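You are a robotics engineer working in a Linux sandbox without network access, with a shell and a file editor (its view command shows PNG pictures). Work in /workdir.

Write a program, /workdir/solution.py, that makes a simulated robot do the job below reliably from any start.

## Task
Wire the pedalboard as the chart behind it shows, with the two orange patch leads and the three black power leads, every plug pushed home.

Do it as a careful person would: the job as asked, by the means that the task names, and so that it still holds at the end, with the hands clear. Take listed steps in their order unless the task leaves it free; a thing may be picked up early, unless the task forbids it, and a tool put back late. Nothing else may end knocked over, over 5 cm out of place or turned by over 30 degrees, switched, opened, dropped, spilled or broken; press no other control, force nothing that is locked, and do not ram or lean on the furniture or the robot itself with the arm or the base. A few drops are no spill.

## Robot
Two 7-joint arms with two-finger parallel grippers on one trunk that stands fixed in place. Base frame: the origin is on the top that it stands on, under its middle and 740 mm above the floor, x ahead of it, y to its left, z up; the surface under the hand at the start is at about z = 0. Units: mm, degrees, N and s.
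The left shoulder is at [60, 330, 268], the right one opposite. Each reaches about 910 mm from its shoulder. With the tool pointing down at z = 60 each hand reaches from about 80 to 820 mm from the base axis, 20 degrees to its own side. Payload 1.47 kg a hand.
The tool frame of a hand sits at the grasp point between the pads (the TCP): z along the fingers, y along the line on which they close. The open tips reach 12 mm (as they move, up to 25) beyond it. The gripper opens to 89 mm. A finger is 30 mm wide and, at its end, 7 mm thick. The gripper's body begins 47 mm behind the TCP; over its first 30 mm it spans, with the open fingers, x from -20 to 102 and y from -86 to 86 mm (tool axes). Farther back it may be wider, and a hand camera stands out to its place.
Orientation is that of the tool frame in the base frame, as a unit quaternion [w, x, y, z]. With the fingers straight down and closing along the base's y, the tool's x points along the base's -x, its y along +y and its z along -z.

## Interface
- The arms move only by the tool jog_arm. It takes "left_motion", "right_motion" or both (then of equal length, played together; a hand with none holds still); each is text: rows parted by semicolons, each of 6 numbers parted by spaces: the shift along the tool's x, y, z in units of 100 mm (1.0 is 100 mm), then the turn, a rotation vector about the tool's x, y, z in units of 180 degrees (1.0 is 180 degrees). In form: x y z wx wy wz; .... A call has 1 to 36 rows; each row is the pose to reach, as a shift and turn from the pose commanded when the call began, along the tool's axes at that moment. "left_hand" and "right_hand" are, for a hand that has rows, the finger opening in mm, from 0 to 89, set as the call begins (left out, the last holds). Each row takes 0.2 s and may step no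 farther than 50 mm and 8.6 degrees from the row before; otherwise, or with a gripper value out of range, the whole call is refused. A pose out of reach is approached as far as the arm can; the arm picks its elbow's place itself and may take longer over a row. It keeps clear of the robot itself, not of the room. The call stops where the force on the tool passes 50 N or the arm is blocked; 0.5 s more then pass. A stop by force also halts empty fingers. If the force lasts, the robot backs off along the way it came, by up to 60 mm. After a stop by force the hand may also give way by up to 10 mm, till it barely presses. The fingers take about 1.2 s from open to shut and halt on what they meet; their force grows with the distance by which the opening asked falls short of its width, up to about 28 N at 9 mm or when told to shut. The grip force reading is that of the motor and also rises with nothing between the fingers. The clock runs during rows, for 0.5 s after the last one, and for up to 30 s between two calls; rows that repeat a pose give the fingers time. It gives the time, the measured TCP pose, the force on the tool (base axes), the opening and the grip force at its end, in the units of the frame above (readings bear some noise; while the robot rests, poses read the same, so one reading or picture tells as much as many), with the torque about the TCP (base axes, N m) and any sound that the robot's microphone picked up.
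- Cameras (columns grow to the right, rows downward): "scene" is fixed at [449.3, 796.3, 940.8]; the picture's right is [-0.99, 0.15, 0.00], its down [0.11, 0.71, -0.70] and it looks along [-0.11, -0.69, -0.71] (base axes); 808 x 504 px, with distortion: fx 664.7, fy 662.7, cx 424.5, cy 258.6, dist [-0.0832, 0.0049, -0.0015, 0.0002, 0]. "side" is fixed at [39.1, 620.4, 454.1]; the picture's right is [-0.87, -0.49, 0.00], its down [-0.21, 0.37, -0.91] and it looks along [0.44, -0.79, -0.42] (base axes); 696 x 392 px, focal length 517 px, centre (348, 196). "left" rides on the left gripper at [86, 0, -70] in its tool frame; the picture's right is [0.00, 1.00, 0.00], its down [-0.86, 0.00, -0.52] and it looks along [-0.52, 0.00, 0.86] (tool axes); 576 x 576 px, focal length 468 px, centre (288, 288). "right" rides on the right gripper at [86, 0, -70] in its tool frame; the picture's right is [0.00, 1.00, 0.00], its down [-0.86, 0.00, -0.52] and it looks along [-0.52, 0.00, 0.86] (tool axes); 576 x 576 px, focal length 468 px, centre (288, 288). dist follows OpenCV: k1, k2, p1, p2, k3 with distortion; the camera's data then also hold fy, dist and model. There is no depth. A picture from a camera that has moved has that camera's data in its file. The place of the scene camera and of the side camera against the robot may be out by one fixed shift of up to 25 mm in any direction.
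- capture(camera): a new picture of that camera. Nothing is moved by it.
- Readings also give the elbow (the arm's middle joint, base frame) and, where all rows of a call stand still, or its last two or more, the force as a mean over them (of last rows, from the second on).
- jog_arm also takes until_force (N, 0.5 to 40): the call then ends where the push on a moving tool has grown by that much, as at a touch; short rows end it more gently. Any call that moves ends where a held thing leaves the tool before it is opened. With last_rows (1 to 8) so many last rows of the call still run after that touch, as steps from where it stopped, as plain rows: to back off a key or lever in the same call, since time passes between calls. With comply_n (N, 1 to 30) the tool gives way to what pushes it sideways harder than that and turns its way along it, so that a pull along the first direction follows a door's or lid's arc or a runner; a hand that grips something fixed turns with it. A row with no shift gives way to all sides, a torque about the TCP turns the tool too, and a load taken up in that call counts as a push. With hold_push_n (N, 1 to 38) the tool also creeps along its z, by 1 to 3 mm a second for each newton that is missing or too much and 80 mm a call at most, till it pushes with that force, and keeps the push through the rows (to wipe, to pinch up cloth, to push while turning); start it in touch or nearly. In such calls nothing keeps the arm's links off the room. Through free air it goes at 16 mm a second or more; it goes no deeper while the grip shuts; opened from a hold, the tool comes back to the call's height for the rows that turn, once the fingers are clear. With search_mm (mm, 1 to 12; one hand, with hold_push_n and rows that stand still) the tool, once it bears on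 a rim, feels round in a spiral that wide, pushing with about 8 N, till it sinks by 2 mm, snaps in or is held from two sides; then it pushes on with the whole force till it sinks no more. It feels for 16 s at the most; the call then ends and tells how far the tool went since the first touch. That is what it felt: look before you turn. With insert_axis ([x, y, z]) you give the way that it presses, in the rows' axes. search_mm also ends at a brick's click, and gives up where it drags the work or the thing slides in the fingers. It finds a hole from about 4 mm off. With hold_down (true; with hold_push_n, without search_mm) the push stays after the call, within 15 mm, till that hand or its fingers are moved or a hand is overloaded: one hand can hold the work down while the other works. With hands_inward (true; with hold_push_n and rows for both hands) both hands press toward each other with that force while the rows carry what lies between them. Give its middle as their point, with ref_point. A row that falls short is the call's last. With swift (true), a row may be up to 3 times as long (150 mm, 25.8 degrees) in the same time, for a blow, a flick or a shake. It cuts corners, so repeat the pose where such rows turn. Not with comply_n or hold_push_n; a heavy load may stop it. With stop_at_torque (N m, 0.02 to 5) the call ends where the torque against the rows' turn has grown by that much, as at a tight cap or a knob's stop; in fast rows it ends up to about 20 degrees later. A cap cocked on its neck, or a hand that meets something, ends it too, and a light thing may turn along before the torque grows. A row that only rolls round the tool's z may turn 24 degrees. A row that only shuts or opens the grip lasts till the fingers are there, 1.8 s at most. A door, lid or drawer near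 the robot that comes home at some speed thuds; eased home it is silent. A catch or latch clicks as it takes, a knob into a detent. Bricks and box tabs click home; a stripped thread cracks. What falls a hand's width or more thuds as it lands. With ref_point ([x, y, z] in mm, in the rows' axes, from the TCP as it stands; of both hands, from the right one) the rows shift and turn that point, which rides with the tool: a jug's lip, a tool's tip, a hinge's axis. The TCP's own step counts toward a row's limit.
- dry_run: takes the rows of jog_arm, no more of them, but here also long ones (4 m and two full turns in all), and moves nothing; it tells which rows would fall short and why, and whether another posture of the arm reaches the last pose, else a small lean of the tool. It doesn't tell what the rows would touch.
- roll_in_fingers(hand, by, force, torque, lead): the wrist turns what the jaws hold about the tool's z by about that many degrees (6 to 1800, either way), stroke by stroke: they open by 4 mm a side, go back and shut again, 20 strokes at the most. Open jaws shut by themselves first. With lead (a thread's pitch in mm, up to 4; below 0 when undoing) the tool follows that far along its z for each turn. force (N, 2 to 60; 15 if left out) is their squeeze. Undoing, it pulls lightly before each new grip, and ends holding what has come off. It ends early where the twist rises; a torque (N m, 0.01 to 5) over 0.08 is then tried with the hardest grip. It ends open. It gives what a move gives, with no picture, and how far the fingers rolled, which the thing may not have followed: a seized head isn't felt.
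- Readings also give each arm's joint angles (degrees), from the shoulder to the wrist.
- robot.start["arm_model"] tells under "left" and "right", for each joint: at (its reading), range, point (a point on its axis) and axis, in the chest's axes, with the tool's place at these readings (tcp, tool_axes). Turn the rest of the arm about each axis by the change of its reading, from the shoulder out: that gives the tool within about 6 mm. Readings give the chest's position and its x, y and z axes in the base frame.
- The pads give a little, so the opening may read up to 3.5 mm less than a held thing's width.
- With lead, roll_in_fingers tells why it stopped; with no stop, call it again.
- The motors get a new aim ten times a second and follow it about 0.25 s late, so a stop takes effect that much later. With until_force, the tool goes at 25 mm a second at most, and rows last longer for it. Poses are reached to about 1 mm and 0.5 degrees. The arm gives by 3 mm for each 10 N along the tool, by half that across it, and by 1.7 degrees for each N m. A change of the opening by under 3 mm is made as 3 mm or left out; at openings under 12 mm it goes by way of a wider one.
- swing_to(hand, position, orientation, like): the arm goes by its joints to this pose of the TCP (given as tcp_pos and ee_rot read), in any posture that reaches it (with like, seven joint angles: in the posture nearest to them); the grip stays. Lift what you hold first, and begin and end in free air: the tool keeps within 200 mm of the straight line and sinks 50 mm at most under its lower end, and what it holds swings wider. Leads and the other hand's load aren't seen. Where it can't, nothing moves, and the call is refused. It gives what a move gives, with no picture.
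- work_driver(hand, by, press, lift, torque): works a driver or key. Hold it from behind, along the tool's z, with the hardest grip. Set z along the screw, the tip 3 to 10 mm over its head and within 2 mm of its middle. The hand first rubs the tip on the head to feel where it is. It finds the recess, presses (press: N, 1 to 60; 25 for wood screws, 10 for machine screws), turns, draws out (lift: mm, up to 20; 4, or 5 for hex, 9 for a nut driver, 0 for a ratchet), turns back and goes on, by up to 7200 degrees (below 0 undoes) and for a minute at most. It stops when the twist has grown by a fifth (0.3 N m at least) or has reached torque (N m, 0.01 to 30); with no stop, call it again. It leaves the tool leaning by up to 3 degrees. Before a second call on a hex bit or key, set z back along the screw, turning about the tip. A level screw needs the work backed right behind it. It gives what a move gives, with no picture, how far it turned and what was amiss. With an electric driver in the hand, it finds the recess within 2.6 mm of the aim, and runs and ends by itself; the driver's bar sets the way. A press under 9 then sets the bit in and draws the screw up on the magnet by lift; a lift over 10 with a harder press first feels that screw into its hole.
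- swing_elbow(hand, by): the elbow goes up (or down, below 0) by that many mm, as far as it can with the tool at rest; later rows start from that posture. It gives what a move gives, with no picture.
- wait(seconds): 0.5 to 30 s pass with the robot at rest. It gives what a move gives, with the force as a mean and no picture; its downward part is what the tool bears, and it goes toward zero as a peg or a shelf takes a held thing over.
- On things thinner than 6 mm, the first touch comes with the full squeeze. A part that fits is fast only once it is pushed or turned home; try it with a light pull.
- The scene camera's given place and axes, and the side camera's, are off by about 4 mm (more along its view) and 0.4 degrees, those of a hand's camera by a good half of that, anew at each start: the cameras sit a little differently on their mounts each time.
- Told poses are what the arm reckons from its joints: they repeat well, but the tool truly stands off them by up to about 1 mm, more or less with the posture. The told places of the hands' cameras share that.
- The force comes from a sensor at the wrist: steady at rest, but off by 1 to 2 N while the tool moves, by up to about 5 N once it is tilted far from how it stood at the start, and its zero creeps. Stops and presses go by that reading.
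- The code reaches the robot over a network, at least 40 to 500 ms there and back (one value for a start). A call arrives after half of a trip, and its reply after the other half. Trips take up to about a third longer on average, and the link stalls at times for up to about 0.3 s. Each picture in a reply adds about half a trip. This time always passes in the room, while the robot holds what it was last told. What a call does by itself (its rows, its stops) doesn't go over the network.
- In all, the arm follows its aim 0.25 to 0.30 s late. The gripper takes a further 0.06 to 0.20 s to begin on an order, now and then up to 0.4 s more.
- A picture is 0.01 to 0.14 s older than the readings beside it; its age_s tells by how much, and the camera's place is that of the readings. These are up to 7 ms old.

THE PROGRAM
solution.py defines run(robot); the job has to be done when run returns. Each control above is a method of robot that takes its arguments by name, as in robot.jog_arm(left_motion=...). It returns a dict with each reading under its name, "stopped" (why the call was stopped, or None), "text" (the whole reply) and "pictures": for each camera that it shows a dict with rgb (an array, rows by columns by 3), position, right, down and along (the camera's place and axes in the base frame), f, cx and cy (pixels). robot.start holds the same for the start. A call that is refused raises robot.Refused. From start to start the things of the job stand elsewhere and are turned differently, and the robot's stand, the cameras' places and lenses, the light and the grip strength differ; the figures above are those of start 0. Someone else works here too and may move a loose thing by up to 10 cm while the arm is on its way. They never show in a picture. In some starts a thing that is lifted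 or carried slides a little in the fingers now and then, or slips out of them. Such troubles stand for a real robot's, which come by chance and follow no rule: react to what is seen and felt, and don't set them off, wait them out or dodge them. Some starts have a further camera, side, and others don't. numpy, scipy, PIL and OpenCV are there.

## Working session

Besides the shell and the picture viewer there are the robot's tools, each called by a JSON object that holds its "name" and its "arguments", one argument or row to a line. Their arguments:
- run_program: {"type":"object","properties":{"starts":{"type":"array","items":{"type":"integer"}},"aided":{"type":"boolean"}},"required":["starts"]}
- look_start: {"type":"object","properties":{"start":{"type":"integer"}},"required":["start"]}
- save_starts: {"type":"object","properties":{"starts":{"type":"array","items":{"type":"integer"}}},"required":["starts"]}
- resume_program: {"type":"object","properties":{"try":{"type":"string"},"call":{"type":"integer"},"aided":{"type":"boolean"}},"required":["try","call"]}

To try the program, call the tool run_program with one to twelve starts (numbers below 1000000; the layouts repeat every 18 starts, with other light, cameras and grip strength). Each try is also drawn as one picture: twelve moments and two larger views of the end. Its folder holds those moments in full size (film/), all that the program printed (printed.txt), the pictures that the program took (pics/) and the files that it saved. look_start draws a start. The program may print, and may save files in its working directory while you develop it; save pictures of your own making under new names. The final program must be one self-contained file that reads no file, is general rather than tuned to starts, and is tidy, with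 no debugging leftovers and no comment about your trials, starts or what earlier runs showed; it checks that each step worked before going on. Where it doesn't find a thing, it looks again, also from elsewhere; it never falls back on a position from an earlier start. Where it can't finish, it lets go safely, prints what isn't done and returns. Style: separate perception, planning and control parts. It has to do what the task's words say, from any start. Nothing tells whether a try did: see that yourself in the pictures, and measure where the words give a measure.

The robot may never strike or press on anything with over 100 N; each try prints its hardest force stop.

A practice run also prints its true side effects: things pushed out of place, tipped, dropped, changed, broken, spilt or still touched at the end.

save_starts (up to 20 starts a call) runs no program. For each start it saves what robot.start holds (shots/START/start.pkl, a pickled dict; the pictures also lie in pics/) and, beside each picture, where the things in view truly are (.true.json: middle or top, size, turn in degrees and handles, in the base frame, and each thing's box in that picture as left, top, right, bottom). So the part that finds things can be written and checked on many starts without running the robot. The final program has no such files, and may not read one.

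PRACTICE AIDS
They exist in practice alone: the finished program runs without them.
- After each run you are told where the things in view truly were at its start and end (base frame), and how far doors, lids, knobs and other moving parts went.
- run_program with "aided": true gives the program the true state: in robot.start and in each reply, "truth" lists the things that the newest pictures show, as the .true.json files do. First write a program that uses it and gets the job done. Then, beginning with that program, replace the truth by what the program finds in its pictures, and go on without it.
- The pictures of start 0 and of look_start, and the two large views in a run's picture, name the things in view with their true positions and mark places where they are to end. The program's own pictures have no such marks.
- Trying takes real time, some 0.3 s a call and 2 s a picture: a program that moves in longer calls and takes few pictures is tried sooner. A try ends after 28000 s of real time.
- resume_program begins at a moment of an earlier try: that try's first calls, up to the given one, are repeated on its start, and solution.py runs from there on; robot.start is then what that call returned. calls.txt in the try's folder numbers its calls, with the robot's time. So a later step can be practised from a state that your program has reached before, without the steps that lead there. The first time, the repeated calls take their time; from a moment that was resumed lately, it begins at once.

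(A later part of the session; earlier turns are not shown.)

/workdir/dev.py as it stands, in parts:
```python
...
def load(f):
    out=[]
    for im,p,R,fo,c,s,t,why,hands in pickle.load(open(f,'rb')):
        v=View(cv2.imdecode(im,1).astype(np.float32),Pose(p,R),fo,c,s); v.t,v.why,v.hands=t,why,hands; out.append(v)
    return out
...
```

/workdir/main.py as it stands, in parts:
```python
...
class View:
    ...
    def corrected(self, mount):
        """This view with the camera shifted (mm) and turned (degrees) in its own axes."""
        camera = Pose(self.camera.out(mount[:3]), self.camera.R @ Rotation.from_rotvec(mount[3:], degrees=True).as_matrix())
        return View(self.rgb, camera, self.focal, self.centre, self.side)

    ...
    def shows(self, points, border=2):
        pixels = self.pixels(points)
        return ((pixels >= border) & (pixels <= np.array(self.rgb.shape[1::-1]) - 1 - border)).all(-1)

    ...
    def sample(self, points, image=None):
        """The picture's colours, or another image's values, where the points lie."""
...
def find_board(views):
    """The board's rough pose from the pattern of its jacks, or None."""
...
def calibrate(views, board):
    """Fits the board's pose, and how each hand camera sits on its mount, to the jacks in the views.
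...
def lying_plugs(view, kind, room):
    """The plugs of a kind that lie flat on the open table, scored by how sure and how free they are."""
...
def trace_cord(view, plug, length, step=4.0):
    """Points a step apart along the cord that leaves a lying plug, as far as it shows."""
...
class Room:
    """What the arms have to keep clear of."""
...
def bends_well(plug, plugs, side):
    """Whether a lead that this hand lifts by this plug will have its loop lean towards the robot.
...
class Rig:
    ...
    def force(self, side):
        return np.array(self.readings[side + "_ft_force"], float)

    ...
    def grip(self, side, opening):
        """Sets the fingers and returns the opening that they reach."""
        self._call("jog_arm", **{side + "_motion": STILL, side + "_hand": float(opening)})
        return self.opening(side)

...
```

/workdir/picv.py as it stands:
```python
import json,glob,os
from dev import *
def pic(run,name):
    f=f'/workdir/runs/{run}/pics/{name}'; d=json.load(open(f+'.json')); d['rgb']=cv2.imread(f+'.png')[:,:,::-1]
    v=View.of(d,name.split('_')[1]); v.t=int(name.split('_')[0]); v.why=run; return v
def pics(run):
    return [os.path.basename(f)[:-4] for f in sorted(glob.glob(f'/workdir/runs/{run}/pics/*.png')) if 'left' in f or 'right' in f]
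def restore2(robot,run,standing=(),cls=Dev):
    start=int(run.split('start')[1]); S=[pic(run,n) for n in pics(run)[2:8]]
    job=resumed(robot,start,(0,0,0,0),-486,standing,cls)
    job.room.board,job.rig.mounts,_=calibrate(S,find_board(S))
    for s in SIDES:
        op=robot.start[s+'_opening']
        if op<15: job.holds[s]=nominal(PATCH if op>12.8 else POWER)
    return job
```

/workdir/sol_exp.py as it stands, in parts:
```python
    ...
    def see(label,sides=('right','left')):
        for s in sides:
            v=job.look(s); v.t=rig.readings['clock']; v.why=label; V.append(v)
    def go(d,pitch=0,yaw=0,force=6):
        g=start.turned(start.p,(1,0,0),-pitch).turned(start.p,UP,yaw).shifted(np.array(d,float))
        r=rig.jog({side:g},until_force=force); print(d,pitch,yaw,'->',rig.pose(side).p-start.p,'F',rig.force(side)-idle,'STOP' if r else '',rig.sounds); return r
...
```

{"name": "resume_program", "arguments": {
  "try": "037_start50",
  "call": 355
}}

```text
start 50: the program ran to its end; ended at 550 s after 9 calls; force stops 0; side effects: pb patch0 b is still touched; pb power0 is still touched; picture: runs/038_start50/film.png
truly, at the start (base frame, mm): orange patch lead middle [495.0, -344.0, 3.0]; orange patch plug middle [405.0, -298.0, 7.0], turned -107.0 degrees; orange patch plug middle [394.0, -333.0, 7.0], turned -107.0 degrees; orange patch lead middle [273.0, -357.0, 3.0]; orange patch plug middle [193.0, -296.0, 7.0], turned -117.0 degrees; orange patch plug middle [176.0, -329.0, 7.0], turned -117.0 degrees; black power lead middle [250.0, 81.0, 3.0]; black power plug middle [171.0, 92.0, 6.0], turned -126.0 degrees; black power plug middle [150.0, 63.0, 6.0], turned -126.0 degrees; black power lead middle [379.0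, 203.0, 3.0]; black power plug middle [273.0, 215.0, 6.0], turned -87.0 degrees; black power plug middle [275.0, 179.0, 6.0], turned -87.0 degrees; black power lead middle [279.0, 305.0, 3.0]; black power plug middle [173.0, 292.0, 6.0], turned -73.0 degrees; black power plug middle [183.0, 257.0, 6.0], turned -73.0 degrees; wiring chart middle [625.0, -117.0, 133.0], turned -91.0 degrees
truly, at the end (base frame, mm): orange patch lead middle [351.0, -8.0, 191.0]; orange patch plug middle [398.0, -50.0, 72.0], turned 32.0 degrees; orange patch plug middle [356.0, 68.0, 187.0], turned -175.0 degrees; orange patch lead middle [357.0, -138.0, 142.0]; orange patch plug middle [398.0, -158.0, 72.0], turned 43.0 degrees; orange patch plug middle [398.0, -110.0, 72.0], turned -179.0 degrees; black power lead middle [471.0, -74.0, 102.0]; black power plug middle [467.0, -80.0, 89.0], turned -170.0 degrees; black power plug middle [399.0, -81.0, 79.0], turned 43.0 degrees; black power lead middle [379.0, 203.0, 3.0]; black power plug middle [273.0, 215.0, 6.0], turned -87.0 degrees; black power plug middle [275.0, 179.0, 6.0], turned -87.0 degrees; black power lead middle [279.0, 305.0, 3.0]; black power plug middle [173.0, 292.0, 6.0], turned -73.0 degrees; black power plug middle [183.0, 257.0, 6.0], turned -73.0 degrees; wiring chart middle [625.0, -117.0, 133.0], turned -91.0 degrees
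truly, parts that move: white shipping box lid flap turns from 90 (shut) to 0 (open) degrees: 0 at the start, 0 to 0 on the way, 0 at the end
[397.9 -62.2 104.3] [-0.2 -1.   4.5] 14.1 [355.6  80.2 216. ]
549 s:     go/<module>: stopped in row 2 (right hand): the force on the tool changed by as much as was asked; the  heard None
(0, -30, 48) 0 0 -> [ -1.8 -14.6  21.5] F [-0.3  2.9 -7. ] STOP set()
(0, -12, 22) 0 0 -> [  0.3 -11.8  22. ] F [-0.5  2.3 -6.6]  set()
```

View /workdir/tmp_a.png

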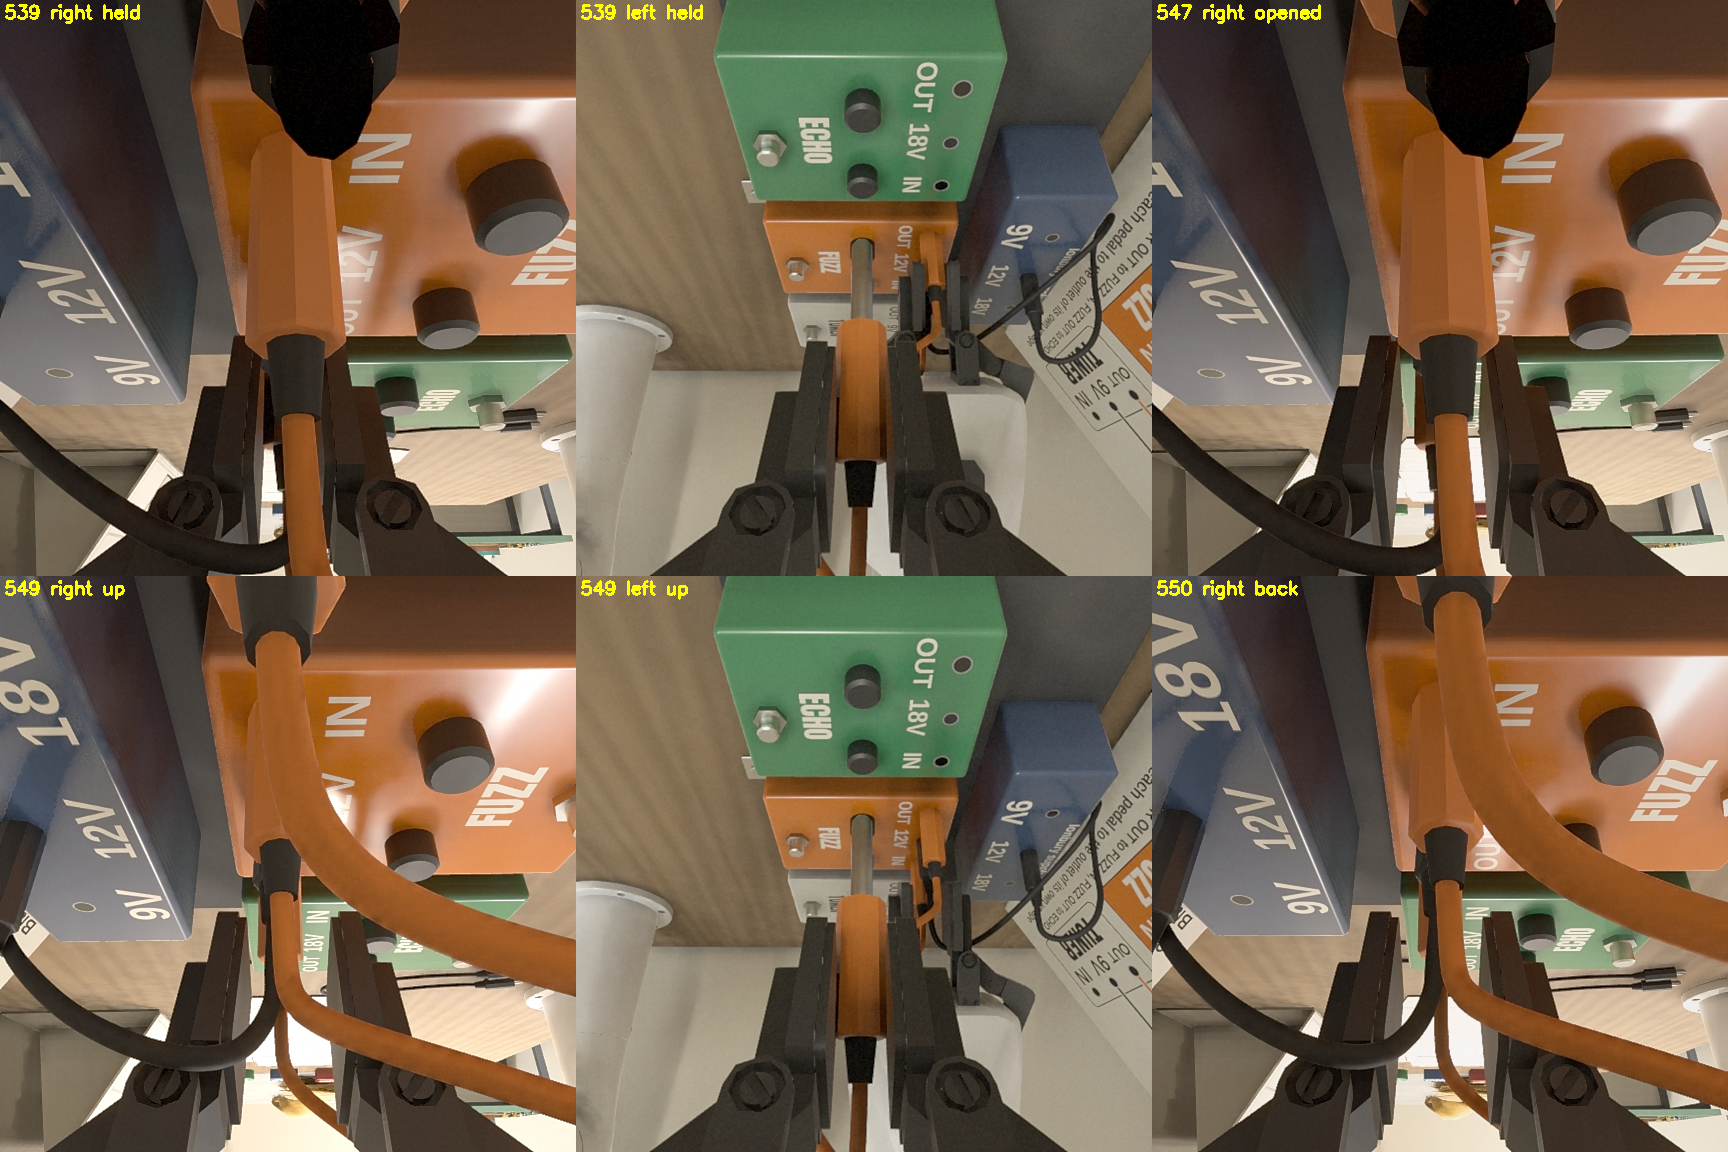

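```bash
cd /workdir; cat > exp_step.py <<'E'
rig.grip(side,21); idle[:]=rig.force(side)
go((0,-30,48),force=4); see('up',('right',))
go((0,0,8)); see('down',('right',))
go((0,22,8)); see('forward')
go((0,22,48),force=4); see('rise',('right',))
go((0,0,90),force=4); see('rise',('right',))
E
```

```text
(no output)
```

{"name": "resume_program", "arguments": {
  "try": "037_start50",
  "call": 355
}}

```text
start 50: the program ran to its end; ended at 557 s after 12 calls; force stops 0; side effects: pb patch0 b is still touched; pb patch0 is still touched; picture: runs/039_start50/film.png
truly, at the start (base frame, mm): orange patch lead middle [495.0, -344.0, 3.0]; orange patch plug middle [405.0, -298.0, 7.0], turned -107.0 degrees; orange patch plug middle [394.0, -333.0, 7.0], turned -107.0 degrees; orange patch lead middle [273.0, -357.0, 3.0]; orange patch plug middle [193.0, -296.0, 7.0], turned -117.0 degrees; orange patch plug middle [176.0, -329.0, 7.0], turned -117.0 degrees; black power lead middle [250.0, 81.0, 3.0]; black power plug middle [171.0, 92.0, 6.0], turned -126.0 degrees; black power plug middle [150.0, 63.0, 6.0], turned -126.0 degrees; black power lead middle [379.0, 203.0, 3.0]; black power plug middle [273.0, 215.0, 6.0], turned -87.0 degrees; black power plug middle [275.0, 179.0, 6.0], turned -87.0 degrees; black power lead middle [279.0, 305.0, 3.0]; black power plug middle [173.0, 292.0, 6.0], turned -73.0 degrees; black power plug middle [183.0, 257.0, 6.0], turned -73.0 degrees; wiring chart middle [625.0, -117.0, 133.0], turned -91.0 degrees
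truly, at the end (base frame, mm): orange patch lead middle [379.0, -15.0, 206.0]; orange patch plug middle [398.0, -50.0, 72.0], turned 32.0 degrees; orange patch plug middle [356.0, 68.0, 187.0], turned -175.0 degrees; orange patch lead middle [356.0, -137.0, 142.0]; orange patch plug middle [398.0, -158.0, 72.0], turned 43.0 degrees; orange patch plug middle [398.0, -110.0, 72.0], turned -179.0 degrees; black power lead middle [472.0, -70.0, 98.0]; black power plug middle [467.0, -80.0, 89.0], turned -170.0 degrees; black power plug middle [399.0, -81.0, 79.0], turned 43.0 degrees; black power lead middle [379.0, 203.0, 3.0]; black power plug middle [273.0, 215.0, 6.0], turned -87.0 degrees; black power plug middle [275.0, 179.0, 6.0], turned -87.0 degrees; black power lead middle [279.0, 305.0, 3.0]; black power plug middle [173.0, 292.0, 6.0], turned -73.0 degrees; black power plug middle [183.0, 257.0, 6.0], turned -73.0 degrees; wiring chart middle [625.0, -117.0, 133.0], turned -91.0 degrees
truly, parts that move: white shipping box lid flap turns from 90 (shut) to 0 (open) degrees: 0 at the start, 0 to 0 on the way, 0 at the end
548 s:     go/<module>: stopped in row 2 (right hand): the force on the tool changed by as much as was asked; the  heard None
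(0, -30, 48) 0 0 -> [ -1.7 -13.5  19.7] F [-0.1  0.9 -1.7] STOP set()
(0, 0, 8) 0 0 -> [ 0.8 -0.5  8.7] F [ 0.1 -0.3 -0.1]  set()
(0, 22, 8) 0 0 -> [-0.2 22.1  8.2] F [ 0.3 -0.7 -0.2]  set()
(0, 22, 48) 0 0 -> [ 0.  21.6 47.7] F [ 0.   0.  -0.7]  set()
(0, 0, 90) 0 0 -> [-0.1  0.1 90.3] F [ 0.1  0.  -0.5]  set()
```

View /workdir/tmp_a.png

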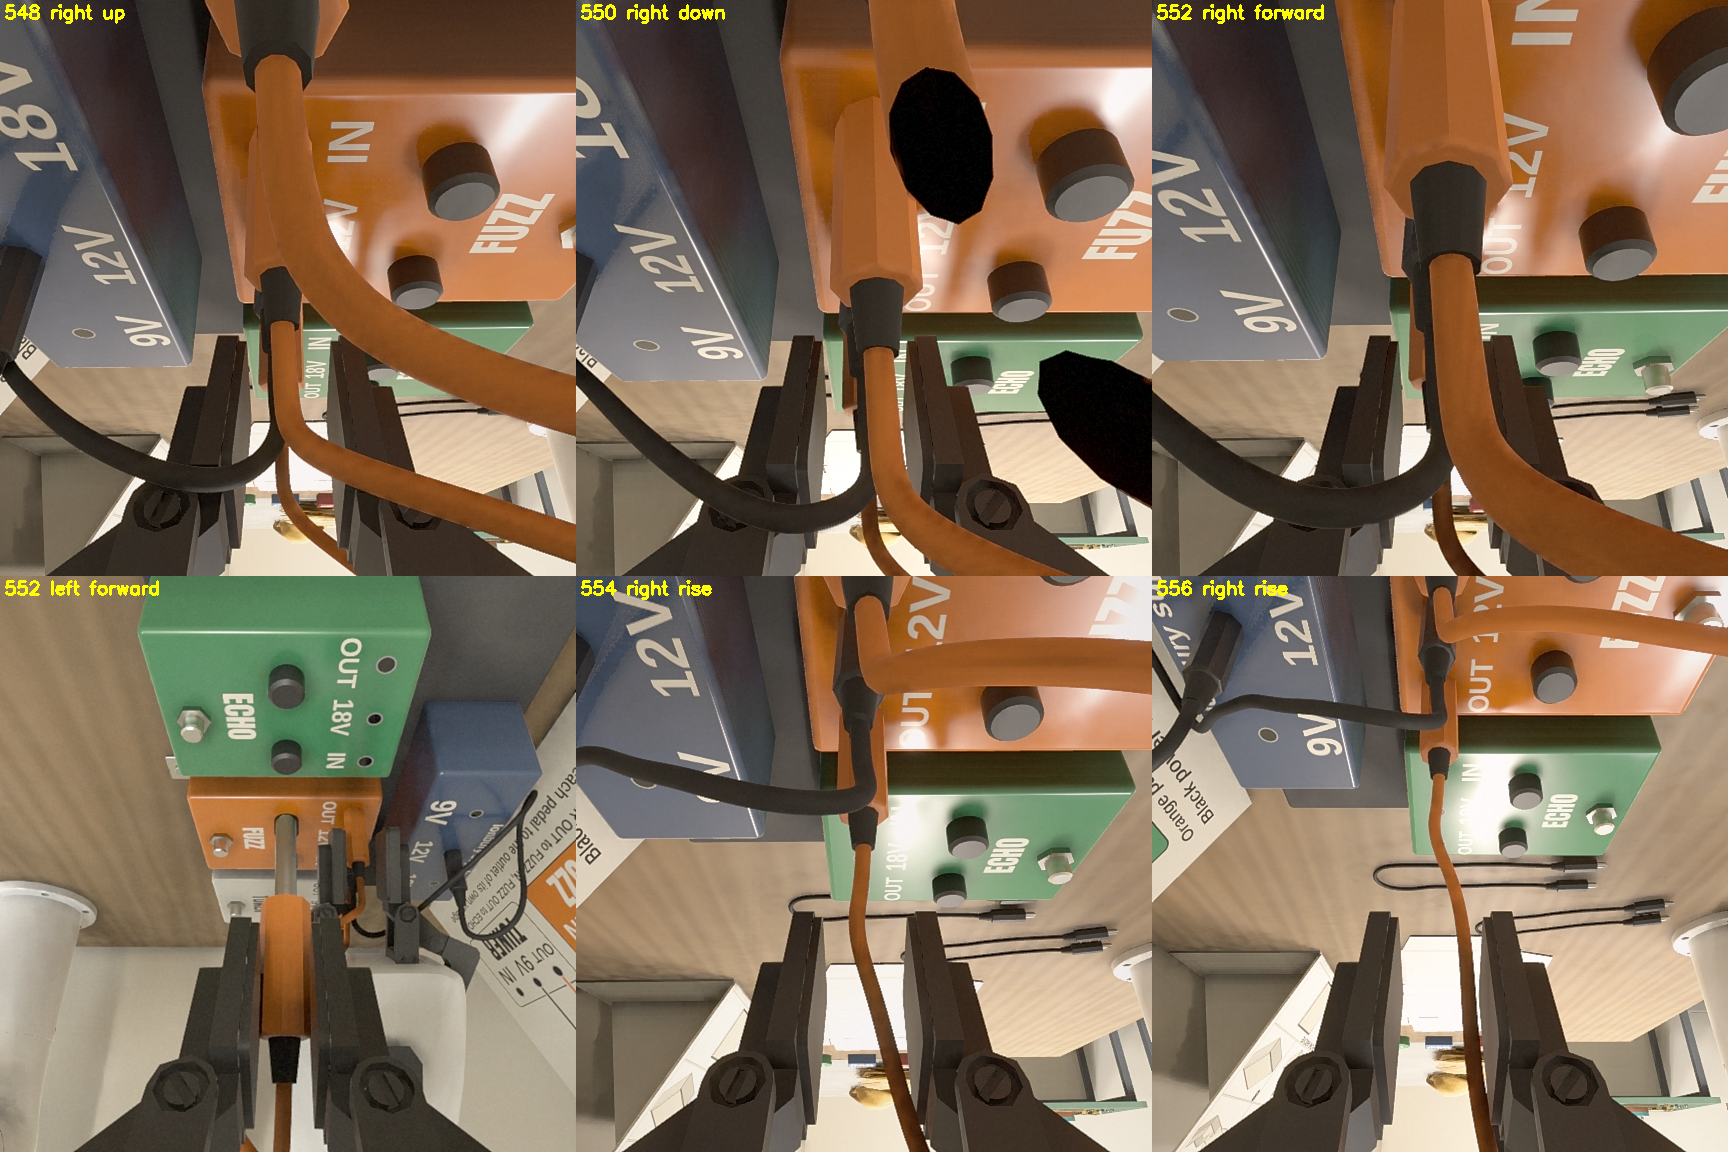

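```bash
cd /workdir; rm -rf src_035; cp -r src src_035; cat > pres.py <<'E'
from picv import *
def board_of(run):
    S=[pic(run,n) for n in pics(run)[2:8]]; b,m,_=calibrate(S,find_board(S)); return b,m
def table(V,b):
    kinds={j:l.kind for l in CHART for j in (l.left,l.right)}; kinds['TUNER IN']=PATCH; kinds['ECHO OUT']=POWER
    for j,k in kinds.items():
        zs=np.arange(k.body+2,k.body+8,1.) if k is PATCH else np.arange(12,k.body+6,2.)
        pts=b.out(JACKS[j])+zs[:,None]*UP; row=[]
        for v in V:
            ref=np.median(v.rgb.max(-1)); val=v.sample(pts).max(-1)/ref
            row.append(f'{np.median(val):.2f}/{np.mean(val<0.5):.1f}' if v.shows(pts).all() else '   -    ')
        print(f'{j:11}',' '.join(row))
if __name__=='__main__':
    r='037_start50'; b,m=board_of(r)
    V=[pic(r,n) for n in ('626_left','628_left','631_left','636_right','638_right','640_right')]; V=[v.corrected(m[v.side]) for v in V]
    print([int(np.median(v.rgb.max(-1))) for v in V]); table(V,b)
    for f in sorted(glob.glob('runs/*/views.pkl')):
        A=load(f); first=min([v.t for v in A if v.why=='pick_plug'] or [0]); S=[v for v in A if v.t<first and v.why=='look_from'][:6]
        L=[v for v in A if v.why=='look_from' and v.t>first]
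        groups=[L[k:k+6] for k in range(len(L)-5) if L[k+5].t-L[k].t<40 and [v.side for v in L[k:k+6]]==3*['left']+3*['right']]
        if groups and len(S)==6:
            b,m,_=calibrate(S,find_board(S))
            for G in groups: print(f,G[0].t,[int(np.median(v.rgb.max(-1))) for v in G]); table(G,b)
E
python3 pres.py
```

```text
[88, 81, 90, 110, 101, 105]
FUZZ IN     1.48/0.2 1.01/0.3 1.68/0.0 0.88/0.0 0.70/0.3 1.10/0.0
TUNER OUT   1.02/0.3 0.88/0.3 1.24/0.2 0.89/0.0 0.72/0.3 0.93/0.0
FUZZ 12V    1.22/0.2 1.17/0.2 0.53/0.3 1.02/0.0 1.93/0.0 0.94/0.0
supply 12V  0.32/0.9 0.16/1.0 0.30/1.0 0.16/1.0 0.20/1.0 0.30/1.0
ECHO IN     1.86/0.0 1.00/0.3 1.82/0.0 0.54/0.5 0.49/0.5 0.57/0.5
FUZZ OUT    1.55/0.0 0.86/0.3 1.71/0.0 0.22/1.0 0.33/1.0 0.35/1.0
supply 9V   0.33/0.9 0.30/1.0 0.29/1.0 0.14/1.0 0.18/1.0 0.18/1.0
TUNER 9V    0.31/0.9 0.22/1.0 0.42/0.5    -     0.18/1.0    -    
ECHO 18V       -     1.23/0.0    -     1.48/0.0 1.81/0.0 1.02/0.0
supply 18V  0.68/0.0 0.82/0.0 0.65/0.0 0.51/0.2 0.66/0.0 0.57/0.0
TUNER IN    0.88/0.0 0.98/0.0 0.96/0.0    -     1.37/0.0    -    
ECHO OUT       -     1.58/0.0    -     1.34/0.0 1.32/0.0 1.29/0.0Traceback (most recent call last):
  File "/workdir/pres.py", line 18, in <module>
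    A=load(f); first=min([v.t for v in A if v.why=='pick_plug'] or [0]); S=[v for v in A if v.t<first and v.why=='look_from'][:6]
  File "/workdir/dev.py", line 77, in load
    for im,p,R,fo,c,s,t,why,hands in pickle.load(open(f,'rb')):
        ^^^^^^^^^^^^^^^^^^^^^^^^^
ValueError: not enough values to unpack (expected 9, got 6)
```

```bash
cd /workdir; cat > curl.py <<'E'
from picv import *
from pres import board_of
import time
for run in sorted(os.path.basename(d) for d in glob.glob('runs/03[3567]_start*')):
    b,m=board_of(run); room=Room(b.p[1]-405,b)
    out=[]
    for n in pics(run)[8:]:
        v=pic(run,n)
        if abs(v.camera.p[2]-338)<12 and v.camera.R[2,2]<-0.85:
            v=v.corrected(m[v.side]); kind=POWER if v.side=='left' else PATCH
            P=lying_plugs(v,kind,room); row=[]
            for p in P:
                path=trace_cord(v,p,72); off=np.abs((path-p.rear)@np.cross(p.axis,UP)).max()
                row.append(f'{p.front[0]:.0f},{p.front[1]:.0f}:{p.score:.2f} n{len(path)} off{off:.0f}'+('*' if bends_well(p,P,v.side) else ''))
            if row: print(run,n,' | '.join(row)); out.append(1)
            if len(out)==2: break
E
python3 curl.py
```

```text
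033_start36 036_right 270,-360:0.50 n19 off3* | 273,-396:0.54 n19 off1 | 174,-270:0.38 n19 off4* | 173,-306:0.40 n19 off14
033_start36 176_left 356,232:0.58 n6 off0 | 275,182:0.62 n19 off1 | 353,196:0.59 n9 off1* | 238,124:0.49 n19 off6 | 173,51:0.57 n19 off1 | 187,19:0.59 n19 off1*
033_start39 036_right 160,-174:0.44 n19 off19* | 150,-209:0.48 n19 off23 | 340,-430:0.57 n19 off3 | 329,-396:0.53 n19 off2*
033_start39 172_left 213,289:0.63 n19 off3 | 191,261:0.59 n19 off1* | 236,137:0.54 n19 off2 | 236,101:0.57 n19 off2*
033_start40 032_right 240,-384:0.62 n19 off3* | 247,-419:0.62 n19 off2 | 183,-276:0.61 n19 off1 | 202,-245:0.59 n19 off4*
033_start40 165_left 206,285:0.62 n19 off29 | 293,185:0.59 n19 off1 | 171,111:0.59 n19 off27* | 189,254:0.57 n19 off27* | 189,142:0.57 n19 off29
033_start44 036_right 191,-335:0.60 n19 off1 | 194,-299:0.60 n19 off3* | 183,-191:0.36 n19 off39* | 181,-227:0.44 n19 off37
033_start44 169_left 252,168:0.45 n19 off1* | 191,245:0.53 n19 off2 | 175,213:0.50 n19 off3* | 257,203:0.33 n19 off6 | 205,20:0.56 n19 off48* | 203,55:0.55 n19 off39
033_start45 034_right 256,-507:0.63 n19 off3* | 242,-540:0.62 n8 off3 | 161,-346:0.41 n19 off26 | 169,-310:0.43 n19 off33*
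033_start45 169_left 173,172:0.51 n19 off10* | 166,47:0.52 n19 off3 | 181,14:0.55 n19 off1* | 310,17:0.57 n17 off2* | 302,52:0.36 n17 off2 | 153,202:0.28 n4 off1 | 191,182:0.32 n14 off10
033_start48 034_right 332,-413:0.58 n19 off1* | 340,-447:0.59 n19 off2 | 164,-265:0.34 n19 off12* | 173,-300:0.48 n19 off14
033_start48 170_left 390,133:0.65 n12 off5* | 409,164:0.60 n4 off0 | 159,218:0.51 n19 off3 | 174,186:0.52 n19 off2* | 232,137:0.53 n19 off2 | 247,105:0.57 n19 off2*
035_start37 035_right 268,-305:0.63 n19 off3 | 273,-269:0.51 n19 off9* | 314,-366:0.61 n19 off2* | 325,-402:0.61 n19 off2
035_start37 185_left 191,245:0.48 n19 off12* | 178,279:0.44 n19 off4 | 293,215:0.53 n19 off2 | 235,84:0.57 n19 off16* | 214,113:0.55 n19 off11
035_start38 035_right 403,-393:0.63 n5 off1 | 418,-361:0.58 n4 off0* | 229,-271:0.33 n19 off28* | 245,-303:0.58 n19 off27
035_start38 183_left 166,290:0.51 n19 off3 | 192,213:0.57 n19 off8 | 161,254:0.47 n19 off1* | 172,183:0.56 n19 off8* | 168,124:0.58 n19 off1 | 171,88:0.59 n19 off3*
035_start41 037_right 175,-370:0.63 n19 off3* | 162,-404:0.64 n19 off1 | 315,-470:0.57 n19 off3* | 304,-504:0.57 n19 off1
035_start41 179_left 290,194:0.55 n13 off2 | 299,159:0.55 n12 off1* | 116,56:0.58 n19 off2 | 115,20:0.57 n19 off3* | 185,104:0.56 n19 off2 | 191,69:0.37 n19 off2*
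036_start43 035_right 195,-341:0.68 n19 off3* | 173,-369:0.69 n19 off1 | 191,-267:0.65 n19 off1 | 201,-232:0.54 n19 off3*
036_start43 172_left 221,245:0.50 n19 off2 | 241,215:0.50 n19 off3* | 193,152:0.45 n19 off2 | 212,121:0.48 n19 off2* | 161,-6:0.55 n19 off2* | 140,23:0.54 n19 off5
036_start46 035_right 372,-313:0.28 n16 off2 | 238,-309:0.63 n19 off1 | 253,-276:0.63 n19 off3* | 379,-278:0.43 n16 off5*
036_start46 174_left 358,286:0.61 n12 off2* | 375,317:0.54 n4 off0 | 179,37:0.58 n19 off3* | 162,69:0.57 n19 off2 | 154,205:0.52 n19 off3 | 156,170:0.51 n19 off3* | 172,75:0.33 n19 off2 | 192,45:0.33 n19 off3*
036_start47 035_right 144,-471:0.64 n19 off1 | 139,-435:0.65 n19 off3* | 202,-258:0.45 n19 off43* | 191,-292:0.49 n19 off42
036_start47 182_left 178,-74:0.62 n19 off47* | 186,-39:0.60 n19 off41 | 181,170:0.54 n19 off3 | 197,57:0.55 n19 off3 | 189,135:0.55 n19 off1* | 214,25:0.53 n19 off1* | 194,173:0.31 n19 off5
036_start49 033_right 326,-406:0.66 n19 off17* | 370,-313:0.60 n18 off1 | 308,-437:0.64 n6 off5 | 375,-277:0.40 n18 off3*
036_start49 189_left 177,70:0.63 n19 off50 | 155,42:0.62 n19 off52* | 276,273:0.49 n19 off13* | 248,155:0.58 n19 off15 | 236,121:0.52 n19 off13* | 257,303:0.25 n4 off0 | 292,282:0.34 n16 off14
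037_start50 034_right 168,-324:0.66 n19 off1 | 386,-331:0.60 n12 off1 | 184,-292:0.66 n19 off3* | 397,-296:0.46 n11 off3*
037_start50 175_left 259,213:0.56 n19 off2 | 160,287:0.44 n19 off4 | 160,100:0.61 n19 off40 | 139,71:0.61 n19 off45* | 170,253:0.47 n19 off0* | 261,178:0.56 n19 off1* | 188,257:0.33 n19 off2
037_start51 034_right 209,-257:0.43 n19 off5* | 264,-372:0.64 n19 off1 | 261,-336:0.56 n19 off3* | 211,-292:0.59 n19 off2
037_start51 177_left 339,294:0.62 n16 off1 | 185,189:0.55 n19 off15 | 167,159:0.57 n19 off9* | 390,135:0.57 n14 off28* | 397,170:0.57 n4 off2
037_start52 034_right 347,-441:0.52 n15 off3 | 347,-405:0.59 n17 off2* | 215,-246:0.47 n19 off4* | 205,-281:0.61 n19 off1
037_start52 171_left 202,294:0.48 n13 off7 | 217,262:0.52 n19 off8* | 392,155:0.60 n4 off2 | 226,148:0.54 n19 off3 | 247,119:0.55 n19 off2* | 412,125:0.51 n4 off0* | 219,303:0.35 n8 off4
```

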